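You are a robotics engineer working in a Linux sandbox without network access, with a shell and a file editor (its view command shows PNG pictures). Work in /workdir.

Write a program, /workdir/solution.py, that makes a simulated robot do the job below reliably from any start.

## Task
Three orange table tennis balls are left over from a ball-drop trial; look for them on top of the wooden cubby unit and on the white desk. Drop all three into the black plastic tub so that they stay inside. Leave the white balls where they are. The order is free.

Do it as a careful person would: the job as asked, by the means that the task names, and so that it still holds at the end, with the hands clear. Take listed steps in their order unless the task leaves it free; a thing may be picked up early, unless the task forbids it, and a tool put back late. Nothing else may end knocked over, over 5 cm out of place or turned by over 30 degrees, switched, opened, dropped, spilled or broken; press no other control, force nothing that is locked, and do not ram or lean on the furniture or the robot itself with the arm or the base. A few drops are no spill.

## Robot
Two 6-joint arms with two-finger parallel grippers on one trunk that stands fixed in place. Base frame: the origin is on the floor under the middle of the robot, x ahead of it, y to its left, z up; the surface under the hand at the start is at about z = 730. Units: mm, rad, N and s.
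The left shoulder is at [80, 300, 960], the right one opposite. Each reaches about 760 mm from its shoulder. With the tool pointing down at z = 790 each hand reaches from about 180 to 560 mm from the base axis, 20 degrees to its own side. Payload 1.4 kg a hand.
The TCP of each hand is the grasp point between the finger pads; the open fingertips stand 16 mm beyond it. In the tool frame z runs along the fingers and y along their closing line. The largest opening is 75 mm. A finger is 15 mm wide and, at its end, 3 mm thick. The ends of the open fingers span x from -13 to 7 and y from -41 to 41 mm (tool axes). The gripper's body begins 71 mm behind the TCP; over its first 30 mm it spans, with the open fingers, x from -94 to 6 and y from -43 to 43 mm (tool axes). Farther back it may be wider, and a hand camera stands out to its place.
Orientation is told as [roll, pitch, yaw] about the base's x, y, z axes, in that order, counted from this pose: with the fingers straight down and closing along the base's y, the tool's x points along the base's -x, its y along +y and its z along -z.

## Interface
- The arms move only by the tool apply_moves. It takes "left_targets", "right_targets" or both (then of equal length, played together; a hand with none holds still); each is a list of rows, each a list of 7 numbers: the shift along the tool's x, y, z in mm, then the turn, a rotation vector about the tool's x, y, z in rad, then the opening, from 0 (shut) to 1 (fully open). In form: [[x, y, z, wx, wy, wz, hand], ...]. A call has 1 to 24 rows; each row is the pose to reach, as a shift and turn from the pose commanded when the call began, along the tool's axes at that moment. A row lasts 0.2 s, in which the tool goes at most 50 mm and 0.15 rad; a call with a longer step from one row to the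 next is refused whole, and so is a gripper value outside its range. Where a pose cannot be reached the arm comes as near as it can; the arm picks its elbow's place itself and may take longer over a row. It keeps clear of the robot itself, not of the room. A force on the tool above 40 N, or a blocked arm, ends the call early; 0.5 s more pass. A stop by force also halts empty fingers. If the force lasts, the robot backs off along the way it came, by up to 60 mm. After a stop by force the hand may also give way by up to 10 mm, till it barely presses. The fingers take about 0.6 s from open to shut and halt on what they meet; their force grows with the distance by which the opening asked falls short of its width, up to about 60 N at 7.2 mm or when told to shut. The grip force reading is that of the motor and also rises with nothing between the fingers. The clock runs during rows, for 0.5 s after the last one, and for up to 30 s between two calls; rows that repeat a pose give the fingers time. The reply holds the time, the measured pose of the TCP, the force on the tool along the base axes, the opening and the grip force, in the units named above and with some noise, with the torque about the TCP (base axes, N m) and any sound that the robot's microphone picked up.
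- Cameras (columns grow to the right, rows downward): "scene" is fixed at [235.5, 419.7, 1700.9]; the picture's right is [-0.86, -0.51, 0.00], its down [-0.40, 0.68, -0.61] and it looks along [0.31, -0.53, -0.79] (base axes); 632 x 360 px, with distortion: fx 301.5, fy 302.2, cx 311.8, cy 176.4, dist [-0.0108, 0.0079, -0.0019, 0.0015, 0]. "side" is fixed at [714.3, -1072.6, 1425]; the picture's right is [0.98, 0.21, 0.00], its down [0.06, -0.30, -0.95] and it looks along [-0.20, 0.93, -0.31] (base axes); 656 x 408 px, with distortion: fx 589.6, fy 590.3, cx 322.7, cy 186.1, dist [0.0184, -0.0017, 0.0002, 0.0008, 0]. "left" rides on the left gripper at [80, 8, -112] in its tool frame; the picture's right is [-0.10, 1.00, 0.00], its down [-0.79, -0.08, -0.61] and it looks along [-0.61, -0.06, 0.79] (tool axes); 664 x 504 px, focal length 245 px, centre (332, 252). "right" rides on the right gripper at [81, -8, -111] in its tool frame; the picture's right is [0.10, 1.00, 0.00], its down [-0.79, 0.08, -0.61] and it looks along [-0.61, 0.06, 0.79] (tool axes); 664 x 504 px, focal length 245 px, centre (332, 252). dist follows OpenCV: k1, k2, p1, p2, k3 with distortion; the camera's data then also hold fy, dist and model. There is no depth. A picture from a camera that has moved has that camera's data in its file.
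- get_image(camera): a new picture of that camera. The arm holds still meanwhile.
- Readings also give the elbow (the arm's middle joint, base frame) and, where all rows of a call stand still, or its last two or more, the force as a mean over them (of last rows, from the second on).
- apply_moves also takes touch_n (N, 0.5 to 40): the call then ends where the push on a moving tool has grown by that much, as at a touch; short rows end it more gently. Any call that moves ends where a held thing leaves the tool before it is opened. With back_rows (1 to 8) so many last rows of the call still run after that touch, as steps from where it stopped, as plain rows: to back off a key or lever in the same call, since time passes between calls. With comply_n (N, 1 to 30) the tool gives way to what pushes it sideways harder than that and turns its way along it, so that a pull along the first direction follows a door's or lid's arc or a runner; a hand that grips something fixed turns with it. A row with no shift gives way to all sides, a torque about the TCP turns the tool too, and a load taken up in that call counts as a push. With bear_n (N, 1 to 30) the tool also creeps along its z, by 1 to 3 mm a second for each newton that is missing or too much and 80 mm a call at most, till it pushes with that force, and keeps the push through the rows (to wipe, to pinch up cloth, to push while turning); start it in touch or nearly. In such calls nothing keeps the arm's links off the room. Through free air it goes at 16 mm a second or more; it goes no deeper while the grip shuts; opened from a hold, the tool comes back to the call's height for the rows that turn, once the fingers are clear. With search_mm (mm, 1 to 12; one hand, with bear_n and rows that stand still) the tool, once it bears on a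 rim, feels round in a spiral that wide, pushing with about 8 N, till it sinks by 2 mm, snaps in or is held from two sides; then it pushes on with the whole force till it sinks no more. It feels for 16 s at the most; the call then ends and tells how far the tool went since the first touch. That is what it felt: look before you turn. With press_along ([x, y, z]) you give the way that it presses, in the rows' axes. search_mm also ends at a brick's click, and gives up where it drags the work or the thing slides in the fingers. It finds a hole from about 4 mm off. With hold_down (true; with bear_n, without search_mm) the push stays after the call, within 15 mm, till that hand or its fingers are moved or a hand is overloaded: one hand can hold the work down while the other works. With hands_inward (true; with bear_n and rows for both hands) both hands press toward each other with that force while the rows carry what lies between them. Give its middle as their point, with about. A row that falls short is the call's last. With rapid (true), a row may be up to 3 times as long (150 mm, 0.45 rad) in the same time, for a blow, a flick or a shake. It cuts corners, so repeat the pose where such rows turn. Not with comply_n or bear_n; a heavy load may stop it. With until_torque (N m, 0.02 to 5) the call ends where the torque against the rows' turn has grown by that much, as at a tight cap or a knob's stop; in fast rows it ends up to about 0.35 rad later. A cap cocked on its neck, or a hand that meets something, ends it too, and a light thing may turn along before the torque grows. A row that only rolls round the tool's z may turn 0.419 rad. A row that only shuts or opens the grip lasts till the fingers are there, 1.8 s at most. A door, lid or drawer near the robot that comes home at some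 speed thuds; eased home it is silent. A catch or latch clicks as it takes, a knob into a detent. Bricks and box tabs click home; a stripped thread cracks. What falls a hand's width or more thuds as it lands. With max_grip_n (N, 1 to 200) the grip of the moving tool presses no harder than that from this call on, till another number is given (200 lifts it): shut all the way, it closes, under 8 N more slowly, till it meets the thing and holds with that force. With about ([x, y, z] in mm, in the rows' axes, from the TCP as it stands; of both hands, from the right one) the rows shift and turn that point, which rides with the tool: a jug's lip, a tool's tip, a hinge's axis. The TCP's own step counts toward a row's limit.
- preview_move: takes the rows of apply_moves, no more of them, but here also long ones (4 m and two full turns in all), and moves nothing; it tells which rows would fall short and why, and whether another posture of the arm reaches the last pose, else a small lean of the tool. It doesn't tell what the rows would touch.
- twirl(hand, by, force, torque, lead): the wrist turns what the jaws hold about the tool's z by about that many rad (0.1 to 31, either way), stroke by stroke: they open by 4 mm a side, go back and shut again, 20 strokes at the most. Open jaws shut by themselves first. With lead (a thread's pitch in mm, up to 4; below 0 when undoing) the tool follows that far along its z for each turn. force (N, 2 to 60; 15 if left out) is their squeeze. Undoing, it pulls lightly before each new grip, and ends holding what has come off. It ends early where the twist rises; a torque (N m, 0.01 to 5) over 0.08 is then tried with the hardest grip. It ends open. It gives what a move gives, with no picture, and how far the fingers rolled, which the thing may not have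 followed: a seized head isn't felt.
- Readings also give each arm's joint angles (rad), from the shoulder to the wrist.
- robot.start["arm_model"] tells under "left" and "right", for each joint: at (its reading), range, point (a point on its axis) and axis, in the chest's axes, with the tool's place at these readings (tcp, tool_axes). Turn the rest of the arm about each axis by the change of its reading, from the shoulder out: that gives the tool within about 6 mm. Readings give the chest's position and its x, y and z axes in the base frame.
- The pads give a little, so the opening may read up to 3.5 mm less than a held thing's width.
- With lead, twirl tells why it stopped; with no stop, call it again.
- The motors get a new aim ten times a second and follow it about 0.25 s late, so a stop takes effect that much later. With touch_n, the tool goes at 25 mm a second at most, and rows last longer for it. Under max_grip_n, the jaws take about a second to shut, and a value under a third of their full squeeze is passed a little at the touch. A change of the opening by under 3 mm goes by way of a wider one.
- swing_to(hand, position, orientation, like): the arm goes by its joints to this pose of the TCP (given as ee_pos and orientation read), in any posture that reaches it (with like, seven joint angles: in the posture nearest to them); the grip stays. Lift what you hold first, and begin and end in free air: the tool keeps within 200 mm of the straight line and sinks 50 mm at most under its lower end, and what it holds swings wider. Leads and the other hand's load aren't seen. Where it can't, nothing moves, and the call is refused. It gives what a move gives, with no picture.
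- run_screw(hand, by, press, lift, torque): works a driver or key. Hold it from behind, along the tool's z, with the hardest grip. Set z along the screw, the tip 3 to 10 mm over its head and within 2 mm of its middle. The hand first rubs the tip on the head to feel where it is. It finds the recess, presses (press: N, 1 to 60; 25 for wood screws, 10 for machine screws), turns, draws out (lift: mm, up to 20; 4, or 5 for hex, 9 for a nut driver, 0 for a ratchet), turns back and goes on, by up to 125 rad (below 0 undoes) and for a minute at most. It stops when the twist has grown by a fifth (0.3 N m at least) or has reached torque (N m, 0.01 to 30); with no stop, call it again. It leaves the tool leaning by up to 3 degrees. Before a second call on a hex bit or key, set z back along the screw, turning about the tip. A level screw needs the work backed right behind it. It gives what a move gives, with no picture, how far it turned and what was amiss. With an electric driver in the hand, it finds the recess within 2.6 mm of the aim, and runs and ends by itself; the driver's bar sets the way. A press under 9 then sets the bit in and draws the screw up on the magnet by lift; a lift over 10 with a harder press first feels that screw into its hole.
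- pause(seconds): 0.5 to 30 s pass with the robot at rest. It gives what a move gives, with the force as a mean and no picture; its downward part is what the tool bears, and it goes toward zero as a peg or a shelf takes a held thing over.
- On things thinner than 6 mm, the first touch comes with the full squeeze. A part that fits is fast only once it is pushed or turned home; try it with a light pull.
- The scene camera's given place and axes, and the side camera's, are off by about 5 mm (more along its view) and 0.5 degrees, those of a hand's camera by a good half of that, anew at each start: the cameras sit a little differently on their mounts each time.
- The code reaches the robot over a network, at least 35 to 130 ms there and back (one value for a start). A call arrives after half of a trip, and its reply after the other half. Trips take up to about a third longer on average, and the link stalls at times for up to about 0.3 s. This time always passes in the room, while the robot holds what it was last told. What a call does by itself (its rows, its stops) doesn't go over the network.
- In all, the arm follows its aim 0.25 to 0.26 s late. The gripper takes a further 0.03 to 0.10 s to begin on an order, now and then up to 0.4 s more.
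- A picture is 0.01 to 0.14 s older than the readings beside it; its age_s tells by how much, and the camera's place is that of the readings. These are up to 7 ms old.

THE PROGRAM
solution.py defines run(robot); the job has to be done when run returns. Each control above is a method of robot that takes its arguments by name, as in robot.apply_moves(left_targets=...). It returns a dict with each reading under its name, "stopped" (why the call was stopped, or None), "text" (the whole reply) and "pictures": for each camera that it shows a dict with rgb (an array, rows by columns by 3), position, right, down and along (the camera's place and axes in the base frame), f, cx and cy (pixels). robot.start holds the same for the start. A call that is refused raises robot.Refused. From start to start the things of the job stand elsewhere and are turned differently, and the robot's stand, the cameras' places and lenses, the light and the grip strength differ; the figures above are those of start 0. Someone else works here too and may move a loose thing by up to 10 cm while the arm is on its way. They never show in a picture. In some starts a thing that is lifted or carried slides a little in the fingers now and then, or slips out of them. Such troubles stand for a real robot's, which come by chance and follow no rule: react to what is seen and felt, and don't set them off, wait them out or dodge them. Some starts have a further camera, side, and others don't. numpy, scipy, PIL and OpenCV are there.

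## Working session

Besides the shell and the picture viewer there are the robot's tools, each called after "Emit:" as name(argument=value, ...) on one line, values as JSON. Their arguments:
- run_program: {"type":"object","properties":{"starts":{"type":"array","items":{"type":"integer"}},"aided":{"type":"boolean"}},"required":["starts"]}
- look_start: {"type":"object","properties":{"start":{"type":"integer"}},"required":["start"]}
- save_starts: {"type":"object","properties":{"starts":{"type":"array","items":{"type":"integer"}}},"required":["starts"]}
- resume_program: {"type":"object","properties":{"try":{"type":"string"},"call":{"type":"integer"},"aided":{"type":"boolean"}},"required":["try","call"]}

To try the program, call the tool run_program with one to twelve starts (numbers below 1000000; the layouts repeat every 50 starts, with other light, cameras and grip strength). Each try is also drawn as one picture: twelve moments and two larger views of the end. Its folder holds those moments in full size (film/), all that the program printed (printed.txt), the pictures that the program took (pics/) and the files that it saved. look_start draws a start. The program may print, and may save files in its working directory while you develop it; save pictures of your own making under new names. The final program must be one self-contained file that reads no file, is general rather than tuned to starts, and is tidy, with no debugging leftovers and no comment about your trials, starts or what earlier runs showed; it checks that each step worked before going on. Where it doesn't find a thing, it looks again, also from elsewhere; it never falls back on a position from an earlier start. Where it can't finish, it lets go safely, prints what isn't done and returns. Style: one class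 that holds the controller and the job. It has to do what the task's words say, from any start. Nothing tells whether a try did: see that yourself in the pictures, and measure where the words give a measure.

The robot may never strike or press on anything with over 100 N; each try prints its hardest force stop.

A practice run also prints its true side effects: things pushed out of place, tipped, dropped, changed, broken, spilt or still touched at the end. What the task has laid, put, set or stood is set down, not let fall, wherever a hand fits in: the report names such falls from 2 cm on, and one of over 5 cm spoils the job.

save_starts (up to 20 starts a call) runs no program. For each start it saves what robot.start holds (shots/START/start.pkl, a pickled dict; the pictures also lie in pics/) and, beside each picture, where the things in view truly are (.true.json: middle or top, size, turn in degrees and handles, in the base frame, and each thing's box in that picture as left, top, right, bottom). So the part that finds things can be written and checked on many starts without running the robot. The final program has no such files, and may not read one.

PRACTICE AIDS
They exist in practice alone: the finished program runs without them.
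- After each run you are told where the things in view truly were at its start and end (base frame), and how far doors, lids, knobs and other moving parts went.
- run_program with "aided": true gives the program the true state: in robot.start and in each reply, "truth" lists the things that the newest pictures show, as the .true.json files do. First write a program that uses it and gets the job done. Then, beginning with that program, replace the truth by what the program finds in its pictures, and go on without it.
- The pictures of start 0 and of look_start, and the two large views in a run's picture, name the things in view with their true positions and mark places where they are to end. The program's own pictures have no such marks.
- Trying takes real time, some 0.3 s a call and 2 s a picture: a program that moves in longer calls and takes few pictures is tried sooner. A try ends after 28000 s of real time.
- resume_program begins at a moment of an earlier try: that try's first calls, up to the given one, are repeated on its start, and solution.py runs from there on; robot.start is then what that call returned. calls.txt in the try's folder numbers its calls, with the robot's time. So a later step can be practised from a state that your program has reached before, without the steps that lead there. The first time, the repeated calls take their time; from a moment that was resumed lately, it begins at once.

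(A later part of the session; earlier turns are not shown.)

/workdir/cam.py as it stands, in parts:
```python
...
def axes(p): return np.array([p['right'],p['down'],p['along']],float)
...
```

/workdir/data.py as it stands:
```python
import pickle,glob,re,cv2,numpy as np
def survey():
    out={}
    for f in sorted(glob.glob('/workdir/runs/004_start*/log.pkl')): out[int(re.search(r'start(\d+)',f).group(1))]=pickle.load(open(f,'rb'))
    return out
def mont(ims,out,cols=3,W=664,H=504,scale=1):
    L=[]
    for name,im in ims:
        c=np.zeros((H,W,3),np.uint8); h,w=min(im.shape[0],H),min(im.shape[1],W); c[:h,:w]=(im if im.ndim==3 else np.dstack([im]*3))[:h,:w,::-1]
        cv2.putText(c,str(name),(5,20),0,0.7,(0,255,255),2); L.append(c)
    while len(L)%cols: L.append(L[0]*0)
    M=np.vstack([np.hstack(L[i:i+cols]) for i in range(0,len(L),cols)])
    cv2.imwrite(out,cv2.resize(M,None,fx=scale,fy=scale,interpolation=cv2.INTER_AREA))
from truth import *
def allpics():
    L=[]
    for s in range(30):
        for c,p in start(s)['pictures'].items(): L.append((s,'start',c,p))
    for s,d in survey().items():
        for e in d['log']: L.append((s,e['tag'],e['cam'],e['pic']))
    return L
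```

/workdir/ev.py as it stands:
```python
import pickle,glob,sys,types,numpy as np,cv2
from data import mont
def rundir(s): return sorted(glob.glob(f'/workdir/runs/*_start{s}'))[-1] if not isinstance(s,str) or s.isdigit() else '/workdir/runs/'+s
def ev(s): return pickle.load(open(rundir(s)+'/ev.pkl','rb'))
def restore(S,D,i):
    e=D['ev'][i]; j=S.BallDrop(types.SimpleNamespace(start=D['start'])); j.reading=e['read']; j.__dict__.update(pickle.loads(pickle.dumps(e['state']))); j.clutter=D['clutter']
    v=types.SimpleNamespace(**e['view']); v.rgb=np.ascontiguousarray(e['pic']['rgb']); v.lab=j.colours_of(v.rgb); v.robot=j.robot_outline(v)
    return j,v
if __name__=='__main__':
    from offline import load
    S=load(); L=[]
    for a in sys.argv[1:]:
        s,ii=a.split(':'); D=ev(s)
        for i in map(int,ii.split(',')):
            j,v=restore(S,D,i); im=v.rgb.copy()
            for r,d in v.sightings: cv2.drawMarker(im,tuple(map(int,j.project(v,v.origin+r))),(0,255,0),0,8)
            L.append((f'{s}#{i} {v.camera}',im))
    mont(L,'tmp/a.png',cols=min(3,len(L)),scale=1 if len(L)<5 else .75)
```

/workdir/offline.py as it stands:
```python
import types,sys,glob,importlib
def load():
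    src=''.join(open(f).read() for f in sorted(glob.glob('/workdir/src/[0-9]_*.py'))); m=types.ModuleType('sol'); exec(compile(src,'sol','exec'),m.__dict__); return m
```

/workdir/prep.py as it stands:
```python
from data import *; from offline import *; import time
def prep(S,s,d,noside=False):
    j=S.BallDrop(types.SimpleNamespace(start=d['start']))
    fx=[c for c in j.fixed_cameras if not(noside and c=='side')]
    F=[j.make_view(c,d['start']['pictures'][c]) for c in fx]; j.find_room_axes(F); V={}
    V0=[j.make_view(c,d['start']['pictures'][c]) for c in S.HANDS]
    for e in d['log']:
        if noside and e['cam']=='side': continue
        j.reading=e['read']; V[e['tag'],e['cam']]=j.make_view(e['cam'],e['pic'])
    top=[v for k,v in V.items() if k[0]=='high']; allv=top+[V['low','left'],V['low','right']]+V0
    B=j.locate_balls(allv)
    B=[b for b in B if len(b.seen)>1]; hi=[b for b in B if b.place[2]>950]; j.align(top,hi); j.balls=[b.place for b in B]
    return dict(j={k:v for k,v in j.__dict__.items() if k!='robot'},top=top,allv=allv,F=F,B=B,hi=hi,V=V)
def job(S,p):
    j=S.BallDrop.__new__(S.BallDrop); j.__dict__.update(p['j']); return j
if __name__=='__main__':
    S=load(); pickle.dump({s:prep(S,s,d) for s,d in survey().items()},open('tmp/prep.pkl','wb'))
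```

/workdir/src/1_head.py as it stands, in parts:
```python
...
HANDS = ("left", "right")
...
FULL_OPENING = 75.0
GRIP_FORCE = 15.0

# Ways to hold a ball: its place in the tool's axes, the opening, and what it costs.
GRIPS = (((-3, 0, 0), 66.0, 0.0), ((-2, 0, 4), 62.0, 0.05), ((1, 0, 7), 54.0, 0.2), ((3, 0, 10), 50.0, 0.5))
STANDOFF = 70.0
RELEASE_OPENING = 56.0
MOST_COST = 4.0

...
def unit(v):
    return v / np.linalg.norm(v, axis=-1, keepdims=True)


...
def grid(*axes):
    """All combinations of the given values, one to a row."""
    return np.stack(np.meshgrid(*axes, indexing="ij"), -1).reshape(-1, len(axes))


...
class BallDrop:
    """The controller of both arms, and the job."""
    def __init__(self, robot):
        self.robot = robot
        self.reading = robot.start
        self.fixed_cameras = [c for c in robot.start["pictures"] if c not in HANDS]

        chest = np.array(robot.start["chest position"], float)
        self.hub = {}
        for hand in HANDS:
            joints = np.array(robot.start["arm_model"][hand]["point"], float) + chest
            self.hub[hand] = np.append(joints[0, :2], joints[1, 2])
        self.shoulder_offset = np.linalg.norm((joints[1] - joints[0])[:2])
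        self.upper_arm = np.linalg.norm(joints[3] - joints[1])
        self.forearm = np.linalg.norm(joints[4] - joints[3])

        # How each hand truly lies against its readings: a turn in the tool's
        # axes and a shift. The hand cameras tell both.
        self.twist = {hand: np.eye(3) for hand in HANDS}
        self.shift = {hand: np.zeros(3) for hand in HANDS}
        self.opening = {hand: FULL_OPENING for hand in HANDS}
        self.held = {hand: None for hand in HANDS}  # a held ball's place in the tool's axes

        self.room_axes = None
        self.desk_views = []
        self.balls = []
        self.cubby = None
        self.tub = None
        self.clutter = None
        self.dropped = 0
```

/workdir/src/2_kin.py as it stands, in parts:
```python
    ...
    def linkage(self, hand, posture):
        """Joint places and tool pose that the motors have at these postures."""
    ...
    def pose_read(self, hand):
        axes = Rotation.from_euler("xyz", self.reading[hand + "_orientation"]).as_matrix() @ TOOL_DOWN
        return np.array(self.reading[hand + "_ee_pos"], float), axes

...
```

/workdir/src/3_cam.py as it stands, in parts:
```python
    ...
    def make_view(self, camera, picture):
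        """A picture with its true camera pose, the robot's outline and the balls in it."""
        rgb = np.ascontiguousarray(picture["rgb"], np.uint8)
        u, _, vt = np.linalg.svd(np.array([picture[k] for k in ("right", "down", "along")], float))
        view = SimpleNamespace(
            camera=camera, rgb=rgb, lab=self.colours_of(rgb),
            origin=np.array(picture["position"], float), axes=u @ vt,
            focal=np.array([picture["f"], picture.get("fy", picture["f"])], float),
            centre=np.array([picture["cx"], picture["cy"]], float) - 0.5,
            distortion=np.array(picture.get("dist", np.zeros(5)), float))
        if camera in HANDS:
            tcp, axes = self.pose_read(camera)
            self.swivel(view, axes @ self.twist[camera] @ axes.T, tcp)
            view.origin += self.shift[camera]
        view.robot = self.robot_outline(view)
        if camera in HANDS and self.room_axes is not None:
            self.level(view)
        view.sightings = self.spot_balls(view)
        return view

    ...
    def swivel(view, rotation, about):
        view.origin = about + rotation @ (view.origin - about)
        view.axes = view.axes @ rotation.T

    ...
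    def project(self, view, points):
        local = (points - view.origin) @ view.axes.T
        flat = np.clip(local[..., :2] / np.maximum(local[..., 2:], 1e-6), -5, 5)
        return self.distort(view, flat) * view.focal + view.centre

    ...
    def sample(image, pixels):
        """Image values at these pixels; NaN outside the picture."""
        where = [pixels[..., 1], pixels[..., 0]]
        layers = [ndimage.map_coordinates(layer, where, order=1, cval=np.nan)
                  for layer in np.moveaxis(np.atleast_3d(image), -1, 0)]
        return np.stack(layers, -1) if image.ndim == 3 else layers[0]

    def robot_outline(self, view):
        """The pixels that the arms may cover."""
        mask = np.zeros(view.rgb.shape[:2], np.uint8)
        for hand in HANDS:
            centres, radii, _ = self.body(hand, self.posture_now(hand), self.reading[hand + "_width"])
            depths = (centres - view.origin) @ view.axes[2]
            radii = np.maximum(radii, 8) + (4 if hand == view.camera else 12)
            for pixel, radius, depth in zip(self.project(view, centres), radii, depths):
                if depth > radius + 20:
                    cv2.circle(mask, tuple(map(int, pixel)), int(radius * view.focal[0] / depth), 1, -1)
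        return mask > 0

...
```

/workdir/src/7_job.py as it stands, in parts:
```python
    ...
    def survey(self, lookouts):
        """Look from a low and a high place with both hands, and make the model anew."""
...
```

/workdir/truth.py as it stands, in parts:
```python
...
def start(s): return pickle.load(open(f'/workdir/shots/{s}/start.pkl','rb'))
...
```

Emit:
run_program(starts=[2], aided=true)

```text
start 2: the program ran to its end; ended at 270 s after 222 calls; force stops 0; side effects: none; picture: runs/007_start2/film.png
truly, at the start (base frame, mm): table tennis ball middle [589.0, -21.0, 1046.0], turned 128.0 degrees; plastic tub middle [638.0, -133.0, 956.0], turned -90.0 degrees; table tennis ball middle [599.0, 72.0, 1046.0], turned -177.0 degrees; table tennis ball middle [326.0, -260.0, 750.0], turned 122.0 degrees; mug middle [350.0, -380.0, 777.0], turned -50.0 degrees; washer middle [369.0, 263.0, 746.0], turned -58.0 degrees; nut middle [385.0, 296.0, 738.0], turned -122.0 degrees; nut middle [388.0, 255.0, 743.0], turned -45.0 degrees; wing nut middle [373.0, 262.0, 741.0], turned -140.0 degrees; nut middle [394.0, 267.0, 738.0], turned 175.0 degrees; bolt middle [379.0, 242.0, 742.0], turned -175.0 degrees; nut middle [419.0, 253.0, 738.0], turned 80.0 degrees; steel dish middle [385.0, 250.0, 740.0], turned -90.0 degrees; washer middle [398.0, 222.0, 746.0], turned 141.0 degrees; nut middle [398.0, 229.0, 742.0], turned -39.0 degrees; washer middle [370.0, 230.0, 740.0], turned 161.0 degrees
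truly, at the end (base frame, mm): table tennis ball middle [589.0, -21.0, 1046.0], turned 128.0 degrees; plastic tub middle [638.0, -133.0, 956.0], turned -90.0 degrees; table tennis ball middle [599.0, 72.0, 1046.0], turned -177.0 degrees; table tennis ball middle [326.0, -260.0, 750.0], turned 122.0 degrees; washer middle [369.0, 263.0, 746.0], turned -58.0 degrees; nut middle [385.0, 296.0, 738.0], turned -122.0 degrees; nut middle [388.0, 255.0, 743.0], turned -45.0 degrees; wing nut middle [373.0, 262.0, 741.0], turned -140.0 degrees; nut middle [394.0, 267.0, 738.0], turned 175.0 degrees; bolt middle [379.0, 242.0, 742.0], turned -175.0 degrees; nut middle [419.0, 253.0, 738.0], turned 80.0 degrees; steel dish middle [385.0, 250.0, 740.0], turned -90.0 degrees; washer middle [398.0, 222.0, 746.0], turned 141.0 degrees; nut middle [398.0, 229.0, 742.0], turned -39.0 degrees; washer middle [370.0, 230.0, 740.0], turned 161.0 degrees; washer middle [340.0, 249.0, 735.0], turned -8.0 degrees
```

```bash
cd /workdir && cat > t14.py <<'EOF'
import pickle,glob,numpy as np,itertools
np.set_printoptions(precision=2,suppress=True,linewidth=220)
L=pickle.load(open(sorted(glob.glob('runs/*/fr.pkl'))[-1],'rb'))
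def rel(q): q=np.degrees(q); return np.array([q[0],q[1],q[2]-q[1],q[3]-q[2],q[4],q[5]])
for tag,g in itertools.groupby(L,key=lambda e:e[0]):
    g=list(g)
    if not tag: print([rel(e[2])-rel(e[1]) for e in g]); continue
    k=int(tag.split()[0][-1]); E=np.array([rel(e[2])-rel(e[1]) for e in g])
    print(tag,E[:,k], 'others range',np.ptp(E,axis=0) if tag[0]=='s' else '')
    if tag in('small1','small2'): print('   Fz',np.array([e[4][2] for e in g]))
EOF
python t14.py
```

```text
[array([-0.25, -0.39, -0.33,  0.37, -0.1 , -0.23]), array([ 0.05,  1.59, -2.05,  0.05,  0.03, -0.07])]
small0 [ 0.01 -0.08 -0.25 -0.1  -0.01 -0.16 -0.05 -0.01 -0.13 -0.05 -0.19 -0.23 -0.02  0.06  0.3   0.4   0.43  0.26  0.41  0.31  0.35  0.21  0.18  0.31  0.23  0.15  0.01  0.19  0.07 -0.06 -0.25 -0.25] others range [0.68 1.77 3.   0.9  0.45 0.12]
small1 [-0.19 -0.44 -0.72 -0.86 -1.3  -1.31 -0.72 -1.09 -0.86 -1.12 -1.02 -1.31 -0.93 -0.45 -0.09  0.03  0.22  0.3   0.67  1.07  1.32  1.3   0.49  0.67  0.62  0.88  0.7   0.56  0.17 -0.16 -0.35 -0.48] others range [0.18 2.63 3.15 1.97 0.18 0.07]
   Fz [ 1.8 -2.6 -2.   0.3  1.7 -1.9  2.5 -1.2  0.8 -2.4 -2.4 -0.7  3.1 -3.2  3.2 -2.5 -0.2  0.9 -3.1  2.1  3.6  1.  -1.   1.1 -5.2  1.2  2.4  1.4 -3.4  1.1  1.9  2.1]
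small2 [ 0.97  0.25  0.8  -0.36  0.19 -0.75 -0.84 -0.69 -0.56  0.19 -0.53 -0.43 -0.25  0.15  0.57  0.24  0.53  0.49 -0.12  0.35  0.15 -0.76 -0.65 -0.82  0.74  0.48 -0.4   0.27  0.03  0.05 -0.01  0.8 ] others range [0.15 0.59 1.81 1.21 0.2  0.07]
   Fz [-2.4  2.  -2.1 -2.3 -2.4  1.5 -1.2  2.5 -3.8 -3.8  2.1 -3.2  3.3 -2.7  0.   2.3  1.  -2.   2.3  1.  -2.8 -2.1 -0.6 -3.3  1.   3.5  1.8  0.6  0.3 -0.3 -3.  -2. ]
small3 [-0.31 -0.46 -0.65 -0.18 -0.13 -0.83 -0.48 -0.92 -0.2  -0.43 -0.54 -1.03 -0.04  0.3   0.79  0.05  0.39  0.37  0.54  0.15  0.07 -0.4   0.1   0.39  0.25  0.61 -0.23  0.49 -0.15 -0.35  0.2  -0.11] others range [0.18 0.59 2.33 1.81 0.22 0.07]
small4 [-0.5  -0.18 -0.36 -0.26 -0.27 -0.19 -0.61 -0.49 -0.53 -0.54 -0.39 -0.23  0.09  0.12 -0.09  0.38  0.25  0.08  0.07  0.32  0.15  0.31  0.25  0.13  0.03  0.26  0.14  0.29  0.05  0.   -0.1  -0.26] others range [0.24 0.28 1.68 1.1  0.98 0.29]
big0 3 1 [-0.19  0.04  0.15  0.  ] others range 
big0 3 3 [-0.24  0.05  0.2   0.06] others range 
big0 3 8 [-0.2   0.09  0.08 -0.14] others range 
big0 6 2 [0.07 0.11 0.18 0.36] others range 
big0 6 8 [-0.14  0.23  0.25 -0.04] others range 
big1 3 1 [-1.43  0.07  0.11 -1.79] others range 
big1 3 3 [-1.56  0.02  0.57 -1.54] others range 
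big1 3 8 [-1.04  0.93  0.26 -1.32] others range 
big1 6 2 [-0.74 -0.39 -0.58 -1.59] others range 
big1 6 8 [-0.85  0.31  1.02 -0.85] others range 
big2 3 1 [ 0.7  -0.38  0.05 -0.45] others range 
big2 3 3 [ 0.73  1.18 -1.35 -0.91] others range 
big2 3 8 [0.32 0.56 0.39 0.33] others range 
big2 6 2 [ 1.8   1.14 -0.76  0.58] others range 
big2 6 8 [-1.33 -0.31  0.18 -0.51] others range 
```

```bash
cd /workdir && cat > t14.py <<'EOF'
import pickle,glob,numpy as np,itertools
from offline import load; from truth import start; import types
np.set_printoptions(precision=2,suppress=True,linewidth=220)
S=load(); j=S.BallDrop(types.SimpleNamespace(start=start(2)))
L=pickle.load(open(sorted(glob.glob('runs/*/fr.pkl'))[-1],'rb'))
def rel(q): q=np.degrees(q); return np.array([q[0],q[1],q[2]-q[1],q[3]-q[2],q[4],q[5]])
for e in L[1:12]+L[34:66:2]:
    print(e[0],rel(e[1])[:4],rel(e[2])[:4]-rel(e[1])[:4],np.degrees(e[3])[:6],j.linkage('right',e[2]).tcp-j.linkage('right',e[1]).tcp,e[4])
EOF
python t14.py
```

```text
 [-15.  45. -27.  46.] [ 0.05  1.59 -2.05  0.05] [-14.9   43.6    0.    42.4   30.42  90.18] [-5.35  1.93  1.84] [-7.6, 2.2, -2.8]
small0 [-14.75  45.   -27.    46.  ] [ 0.01  1.69 -2.15  0.17] [-14.78  43.6    0.    42.23  30.42  90.18] [-5.77  0.51  2.54] [-7.2, 1.2, -2.7]
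small0 [-14.5  45.  -27.   46. ] [-0.08  0.82 -0.54 -0.17] [-14.61  44.4    0.    40.91  30.6   90.18] [-3.18 -1.11  4.24] [-0.5, -0.5, -0.7]
small0 [-14.25  45.   -27.    46.  ] [-0.25  0.91 -1.01  0.5 ] [-14.5   44.4    0.    41.08  30.08  90.13] [-2.58 -2.53  3.94] [2.3, -1.1, 1.0]
small0 [-14.  45. -27.  46.] [-0.1   0.82 -0.87  0.34] [-14.09  44.52   0.    41.02  30.31  90.13] [-2.27 -1.15  3.44] [-7.3, 1.5, -2.3]
small0 [-13.75  45.   -27.    46.  ] [-0.01  0.77 -0.73  0.25] [-13.81  44.52   0.    40.91  30.31  90.3 ] [-2.04 -0.48  3.64] [-7.3, 2.0, -3.1]
small0 [-13.5  45.  -27.   46. ] [-0.16  0.64 -0.26  0.13] [-13.69  44.69   0.    40.22  30.6   90.13] [-1.8  -1.81  5.44] [-9.0, 1.5, -3.7]
small0 [-13.25  45.   -27.    46.  ] [-0.05  0.58 -0.2   0.13] [-13.29  44.69   0.    40.28  30.48  90.18] [-1.35 -0.84  5.24] [1.7, -1.4, 2.3]
small0 [-13.  45. -27.  46.] [-0.01  0.64 -0.31  0.19] [-13.01  44.69   0.    40.28  30.48  90.18] [-1.39 -0.38  5.24] [-2.2, 0.6, 0.4]
small0 [-12.75  45.   -27.    46.  ] [-0.13  0.56 -0.14  0.1 ] [-12.89  44.69   0.    40.28  30.48  90.13] [-1.42 -1.22  5.34] [-9.6, 2.2, -4.7]
small0 [-12.5  45.  -27.   46. ] [-0.05  0.49  0.15 -0.07] [-12.61  44.81   0.    40.11  30.48  90.18] [-1.23 -0.66  6.24] [-8.1, 2.2, -3.5]
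small1 [-15.    45.25 -27.    46.  ] [-0.26 -0.19  0.55 -0.32] [-15.3   45.32   0.    39.48  30.88  89.78] [-0.44 -2.41  1.02] [2.4, 0.3, 1.8]
small1 [-15.    45.75 -27.    46.  ] [-0.23 -0.72  0.53 -0.28] [-15.18  45.32   0.    39.48  30.83  89.9 ] [ 0.82 -2.6  -4.72] [-3.6, 0.6, -2.0]
small1 [-15.    46.25 -27.    46.  ] [-0.18 -1.3   0.86 -0.53] [-15.18  45.21   0.    39.48  30.88  90.01] [ 1.93 -2.49 -9.34] [7.4, -1.5, 1.7]
small1 [-15.    46.75 -27.    46.  ] [-0.19 -0.72 -0.18  0.07] [-15.18  44.4    0.    40.11  30.71  90.01] [ 1.18 -2.1  -8.96] [6.7, -2.1, 2.5]
small1 [-15.    47.25 -27.    46.  ] [-0.22 -0.86 -0.26  0.08] [-15.18  43.77   0.    40.62  30.42  90.01] [  1.38  -2.72 -11.06] [5.1, -1.8, 0.8]
small1 [-15.    47.75 -27.    46.  ] [-0.16 -1.02  0.48 -0.38] [-15.18  43.6    0.    39.48  31.23  90.01] [ 1.62 -2.06 -8.65] [-1.6, 0.7, -2.4]
small1 [-15.    47.75 -27.    46.  ] [-0.13 -0.93  0.6  -0.64] [-15.13  43.37   0.    39.71  31.11  90.01] [ 1.02 -1.46 -7.75] [7.1, -2.5, 3.1]
small1 [-15.    47.25 -27.    46.  ] [-0.14 -0.09 -0.37  0.22] [-15.13  43.09   0.    40.51  30.42  90.01] [ 0.08 -1.32 -3.06] [5.7, -1.2, 3.2]
small1 [-15.    46.75 -27.    46.  ] [-0.12  0.22  0.55 -0.63] [-15.13  43.32   0.    39.71  31.23  90.01] [-1.82 -0.8   4.34] [-2.5, -0.2, -0.2]
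small1 [-15.    46.25 -27.    46.  ] [-0.14  0.67 -0.57  0.14] [-15.13  43.37   0.    40.68  30.42  90.01] [-2.07 -0.79  3.36] [-7.7, 1.8, -3.1]
small1 [-15.    45.75 -27.    46.  ] [-0.09  1.32 -1.68  0.92] [-15.13  43.32   0.    41.48  29.79  90.01] [-2.68 -0.3   4.68] [6.5, -1.6, 3.6]
small1 [-15.    45.25 -27.    46.  ] [-0.16  0.49  0.25 -0.31] [-15.18  44.52   0.    39.99  30.83  89.9 ] [-1.94 -1.11  6.22] [-4.9, 1.9, -1.0]
small1 [-15.    44.75 -27.    46.  ] [-0.14  0.62 -0.07 -0.01] [-15.18  44.98   0.    39.99  30.83  89.9 ] [-1.75 -1.04  6.16] [-11.6, 3.0, -5.2]
small1 [-15.    44.25 -27.    46.  ] [-0.1   0.7   0.23 -0.06] [-15.13  45.49   0.    39.71  30.83  90.01] [-1.52 -0.68  9.11] [-0.2, -0.2, 2.4]
small1 [-15.    44.25 -27.    46.  ] [-0.15  0.17  0.74 -0.55] [-15.18  45.78   0.    39.42  31.11  89.9 ] [-1.22 -1.28  5.51] [-8.3, 2.7, -3.4]
small1 [-15.    44.75 -27.    46.  ] [-0.08 -0.35  0.52 -0.21] [-15.13  45.89   0.    39.48  30.88  90.01] [ 0.55 -1.04 -0.54] [5.1, -0.9, 1.9]
```

```bash
cd /workdir && python ev.py 006_start2:11,12,18,23,24,25
```

```text
(no output)
```

View /workdir/tmp/a.png

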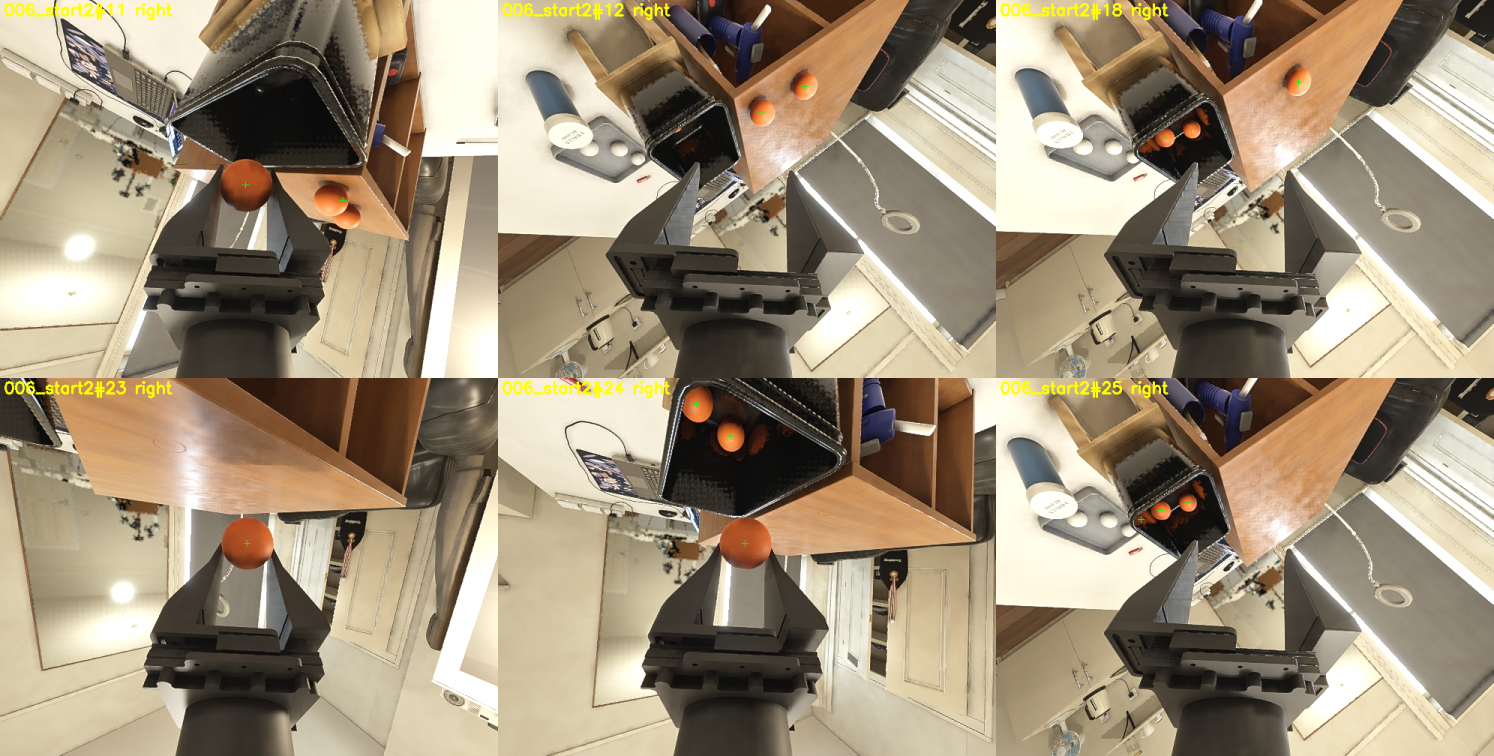

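```bash
cd /workdir && cat > t15.py <<'EOF'
from prep import *
S=load(); L=[]
for s in range(0,12):
    st=start(s); j=S.BallDrop(types.SimpleNamespace(start=st)); h='right'; p=st['pictures'][h]; tcp,ax=j.pose_read(h)
    v=types.SimpleNamespace(origin=np.array(p['position']),axes=np.array([p[k] for k in('right','down','along')]),focal=np.array([p['f']]*2),centre=np.array([p['cx'],p['cy']])-.5,distortion=np.zeros(5))
    k=3; im=cv2.resize(p['rgb'][185:285,230:430],None,fx=k,fy=k,interpolation=cv2.INTER_CUBIC); im=(255*(im/255.)**.7).astype(np.uint8)
    for sg in(-1,1):
        for q in ([6.5,sg*37.5,16],[-8,sg*37.5,16],[6.5,sg*37.5,-10]):
            u=(j.project(v,tcp+ax@q)-[230,185]+.5)*k-.5; cv2.circle(im,tuple(u.round().astype(int)),2,(0,255,0),-1)
    L.append((f"{s} f{p['f']:.0f} {((v.origin-tcp)@ax).round()}",im))
mont(L,'tmp/a.png',cols=3,W=600,H=300,scale=.8)
EOF
python t15.py
```

```text
(no output)
```

View /workdir/tmp/a.png

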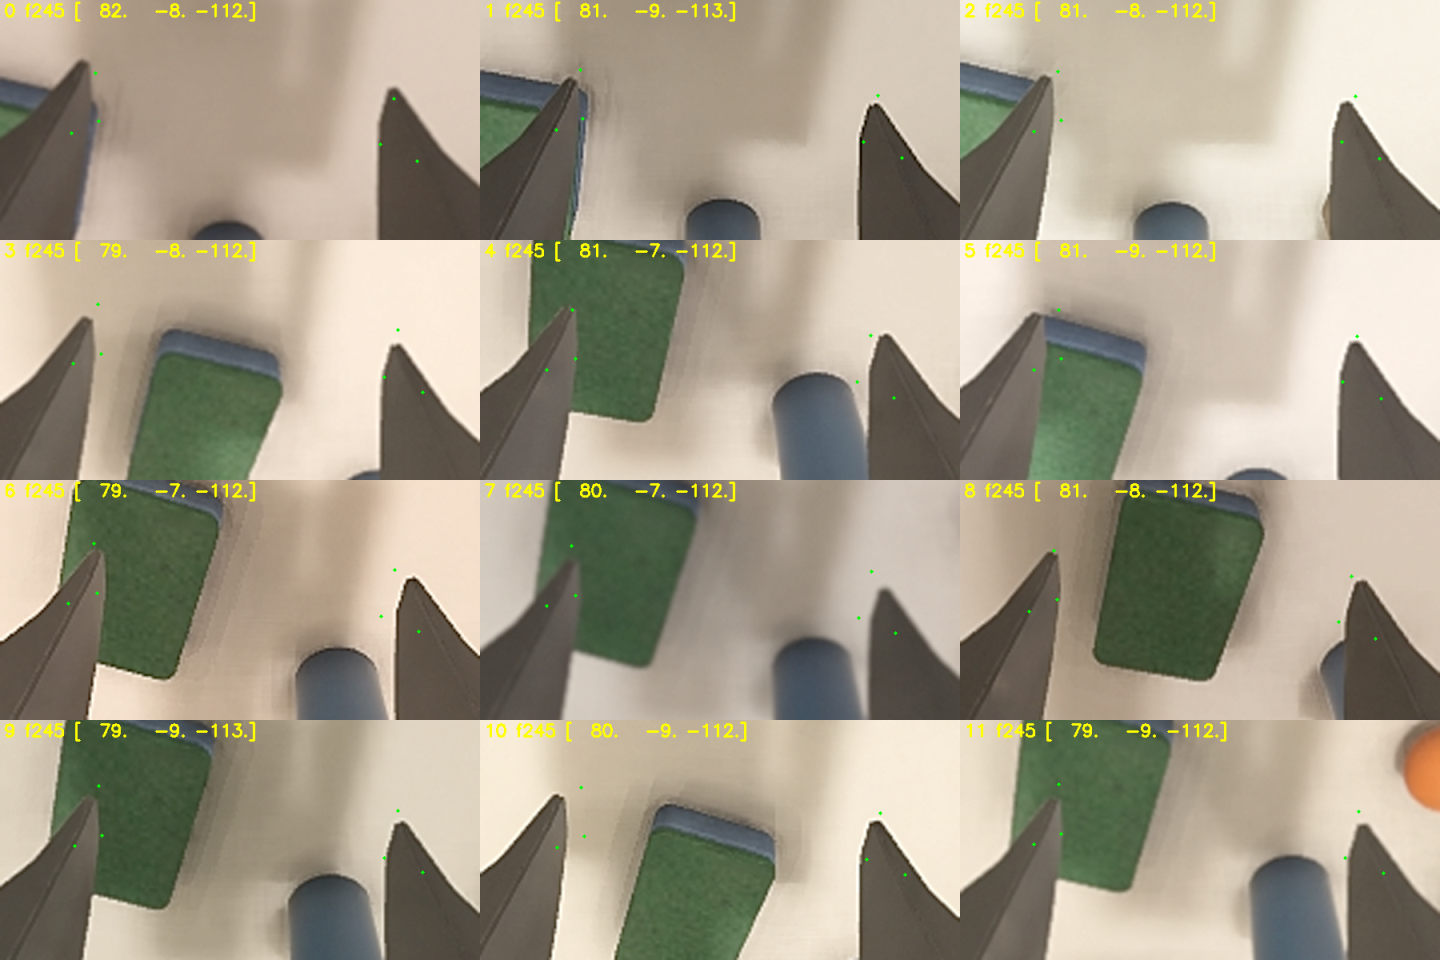

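```bash
cd /workdir && cat > t16.py <<'EOF'
from prep import *
from scipy import ndimage, optimize
np.set_printoptions(precision=1,suppress=True,linewidth=200)
S=load(); P=pickle.load(open('tmp/prep.pkl','rb')); data=[]
for s in range(30):
    st=start(s); j=S.BallDrop(types.SimpleNamespace(start=st))
    for h in S.HANDS:
        p=st['pictures'][h]; tcp,ax=j.pose_read(h)
        o=(np.array(p['position'])-tcp)@ax; A=np.array([p[k] for k in('right','down','along')])@ax
        data.append((s,h,o,A,np.log(cv2.cvtColor(p['rgb'],cv2.COLOR_RGB2GRAY).astype(np.float32)+10),st[h+'_width']))
def pts(par,w):
    # outer edge on x=6.5, inner edge on y=w/2
    outer=np.c_[[6.5]*4,w/2+par[:4],[13,4,-8,-20]]; inner=np.c_[par[4:8],[w/2]*4,[13,6,-4,-16]]
    line=np.vstack([outer[::-1],[[6.5,w/2+par[8],par[9]]],inner])
    return line
def score(d,par,T):
    s,h,o,A,im,w=d; line=pts(par,w); tot=0
    k=np.linspace(0,len(line)-1,33); line=np.stack([np.interp(k,range(len(line)),c) for c in line.T],1)
    for sg in(-1,1):
        l=(line*[1,sg,1]-o-T[:,None])@A.T; u=l[...,:2]/l[...,2:]*245+[331.5,251.5]
        t=np.gradient(u,axis=1); n=S.unit(t[...,::-1]*[1,-1])*-sg
        f=lambda q: ndimage.map_coordinates(im,[q[...,1],q[...,0]],order=1)
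        tot=tot+np.clip(f(u+1.2*n)-f(u-1.2*n),-.1,.8).mean(1)
    return tot/2
def fit(d,par):
    T=np.zeros(3)
    for st in (1.5,.4):
        G=T+S.grid(*[np.arange(-4,5)*st]*3); sc=score(d,par,G); T=G[sc.argmax()]
    return T,sc.max()
par=np.array([3,7,12,18,-4,-9,-14,-22,1,16.])
for it in range(5):
    R=[fit(d,par) for d in data]; T=np.array([r[0] for r in R]); sc=np.array([r[1] for r in R]); good=sc>np.median(sc)*.7
    m=T[good].mean(0); print(it,par,'score',sc.mean().round(2),sc.min().round(2),'mean',m,'sd',T[good].std(0))
    T=T-m
    f=lambda p:-sum(score(d,p,t[None])[0] for d,t,g in zip(data,T,good) if g)
    for rep in range(2):
      for i in range(10):
        c=[par+np.eye(10)[i]*x for x in (-3,-2,-1,-.4,0,.4,1,2,3)]; par=min(c,key=f)
print(pts(par,0))
EOF
time python t16.py
```

```text
0 [  3.   7.  12.  18.  -4.  -9. -14. -22.   1.  16.] score 0.43 0.24 mean [ 3.9  0.1 -0.7] sd [2.2 1.8 3.4]
1 [  5.    5.4   8.   13.   -7.4 -13.  -20.  -27.    0.4  18. ] score 0.64 0.42 mean [1.7 0.1 1.4] sd [2.4 1.8 2.8]
2 [  3.    3.8   6.   10.   -7.4 -13.  -20.4 -27.8   0.4  14. ] score 0.66 0.46 mean [ 0.1  0.2 -0.1] sd [2.3 1.7 2.6]
3 [  2.6   4.2   6.   10.   -6.8 -12.6 -20.  -27.8  -0.4  13.2] score 0.67 0.46 mean [ 0.1  0.1 -0.2] sd [2.4 1.8 2.7]
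4 [  2.6   3.8   6.   10.   -6.8 -12.6 -20.4 -27.4  -0.4  13.2] score 0.67 0.46 mean [ 0.   0.1 -0.1] sd [2.4 1.8 2.7]
[[  6.5  10.  -20. ]
 [  6.5   6.   -8. ]
 [  6.5   3.8   4. ]
 [  6.5   2.6  13. ]
 [  6.5  -0.4  13.2]
 [ -6.8   0.   13. ]
 [-12.2   0.    6. ]
 [-20.4   0.   -4. ]
 [-27.4   0.  -16. ]]
real	0m30.275s
user	0m22.975s
sys	0m7.201s
```

```bash
cd /workdir && python - <<'EOF'
h=open('src/1_head.py').read()
h=h.replace("GRIP_FORCE = 15.0\n","""GRIP_FORCE = 15.0
# A finger's outline as the hand's camera sees it, with y counted from its pad.
FINGER_OUTLINE = np.array([[6.5, 10, -20], [6.5, 6, -8], [6.5, 3.8, 4], [6.5, 2.6, 13], [6.5, -0.4, 13.2],
                           [-6.8, 0, 13], [-12.2, 0, 6], [-20.4, 0, -4], [-27.4, 0, -16]])
# The lost motion of each joint when it turns back, as a change of posture; one row a joint.
JOINT_PLAY = np.radians([[0.2, 0, 0, 0, 0, 0], [0, 0.6, 0.6, 0.6, 0, 0], [0, 0, 0.3, 0.3, 0, 0]])
""")
h=h.replace("        self.opening = {hand","""        self.mount_choices = grid(*[np.arange(-7, 7.1, 0.7)] * 3)
        self.mount_votes = {hand: -0.002 * (self.mount_choices ** 2).sum(1) for hand in HANDS}
        self.sliding = {hand: np.zeros(3) for hand in HANDS}  # the way the big joints last turned
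        self.opening = {hand""")
open('src/1_head.py','w').write(h)
s=open('src/3_cam.py').read()
s=s.replace("""            tcp, axes = self.pose_read(camera)
            self.swivel(""","""            tcp, axes = self.pose_read(camera)
            self.seat_camera(view, tcp, axes)
            self.swivel(""")
s=s.replace('''    def robot_outline(''','''    def seat_camera(self, view, tcp, axes):
        """Shift a hand's view till the fingers are seen where they are, judging by all its pictures."""
        hand = view.camera
        if self.held[hand] is None:
            brightness = np.log(cv2.cvtColor(view.rgb, cv2.COLOR_RGB2GRAY).astype(np.float32) + 10)
            where = np.linspace(0, len(FINGER_OUTLINE) - 1, 33)
            outline = np.stack([np.interp(where, range(len(FINGER_OUTLINE)), c) for c in FINGER_OUTLINE.T], 1)
            outline[:, 1] += self.reading[hand + "_width"] / 2
            for side in (-1, 1):
                pixels = self.project(view, tcp + (outline * [1, side, 1] - self.mount_choices[:, None]) @ axes.T)
                outward = 1.2 * side * unit(np.gradient(pixels, axis=1)[..., ::-1] * [-1, 1])
                step = self.sample(brightness, pixels + outward) - self.sample(brightness, pixels - outward)
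                self.mount_votes[hand] += np.nan_to_num(np.clip(step, -0.1, 0.8)).mean(1)
        view.origin += axes @ self.mount_choices[self.mount_votes[hand].argmax()]

    def robot_outline(''')
open('src/3_cam.py','w').write(s)
EOF
cat > t17.py <<'EOF'
from prep import *
np.set_printoptions(precision=1,suppress=True,linewidth=200)
S=load(); Dv=[]
for s,d in survey().items():
    o=''
    for h in S.HANDS:
        E=[(d['start'],d['start']['pictures'][h])]+[(e['read'],e['pic']) for e in d['log'] if e['cam']==h]; T=[]
        for r,p in E:
            j=S.BallDrop(types.SimpleNamespace(start=d['start'])); j.reading=r; j.spot_balls=lambda v:[]; t0=time.time(); j.make_view(h,p); dt=time.time()-t0; T.append(j.mount_choices[j.mount_votes[h].argmax()])
        o+=' | '+' '.join(map(str,T)); Dv+=list(T-np.mean(T,0))
    print(s,o)
print(np.std(Dv,0)*1.22,dt)
EOF
python t17.py
```

```text
0  | [0.7 0.  2.1] [ 0.7 -0.7  2.8] [ 0.  -0.7  2.1] | [-2.1  1.4 -4.2] [-2.8  1.4 -2.8] [-1.4  1.4 -3.5]
1  | [ 0.  -2.8 -0.7] [ 0.  -3.5 -0.7] [ 0.  -2.8 -2.1] | [ 2.8  1.4 -2.1] [ 2.8  0.7 -2.8] [ 4.2  0.7 -3.5]
17  | [-6.3 -0.7  3.5] [-5.6 -0.7  3.5] [-5.6 -1.4  4.2] | [ 2.8  0.7 -1.4] [ 2.8  1.4 -1.4] [ 2.8  1.4 -2.1]
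2  | [ 0.  -2.1 -2.8] [ 0.  -2.1 -4.2] [-0.7 -2.1 -3.5] | [ 2.8  2.1 -4.2] [ 2.8  2.1 -2.8] [ 4.2  2.1 -3.5]
20  | [0.  0.7 0. ] [-0.7  1.4  0.7] [0.  1.4 0. ] | [ 0.7 -0.7  2.1] [0.7 0.  0.7] [ 1.4 -0.7 -0.7]
25  | [-2.1 -1.4  1.4] [-1.4 -0.7  0. ] [-2.1 -1.4  0.7] | [2.1 2.8 0. ] [1.4 2.8 0.7] [ 2.8  2.8 -0.7]
28  | [-1.4 -1.4  0.7] [ 0.  -0.7 -0.7] [-0.7 -1.4  1.4] | [ 2.1 -3.5  4.9] [ 2.8 -2.8  4.9] [ 2.8 -2.8  3.5]
3  | [-2.8 -1.4 -0.7] [ 0.   0.7 -4.9] [-2.8 -1.4 -0.7] | [2.8 1.4 0. ] [ 2.8  1.4 -0.7] [ 2.8  1.4 -0.7]
4  | [ 0.7  1.4 -0.7] [0.7 0.7 0.7] [ 0.7  0.7 -0.7] | [-2.1 -1.4  0. ] [-2.1 -1.4  1.4] [-1.4 -1.4  1.4]
5  | [0.  0.  0.7] [ 0.7  0.7 -2.8] [-0.7  0.   0.7] | [-1.4  2.8  2.8] [-1.4  2.8  2.1] [-0.7  2.8  2.8]
8  | [ 0.7  0.  -4.2] [-1.4 -2.1  0.7] [ 1.4 -0.7 -4.9] | [ 0.  -0.7 -1.4] [ 0.7 -1.4 -1.4] [ 1.4 -1.4 -1.4]
9  | [-2.8 -1.4  0.7] [-1.4  0.  -2.8] [-3.5 -0.7  0.7] | [1.4 0.7 1.4] [2.1 0.7 0. ] [ 2.1  0.7 -0.7]
[0.7 0.5 1.2] 0.1685471534729004
```

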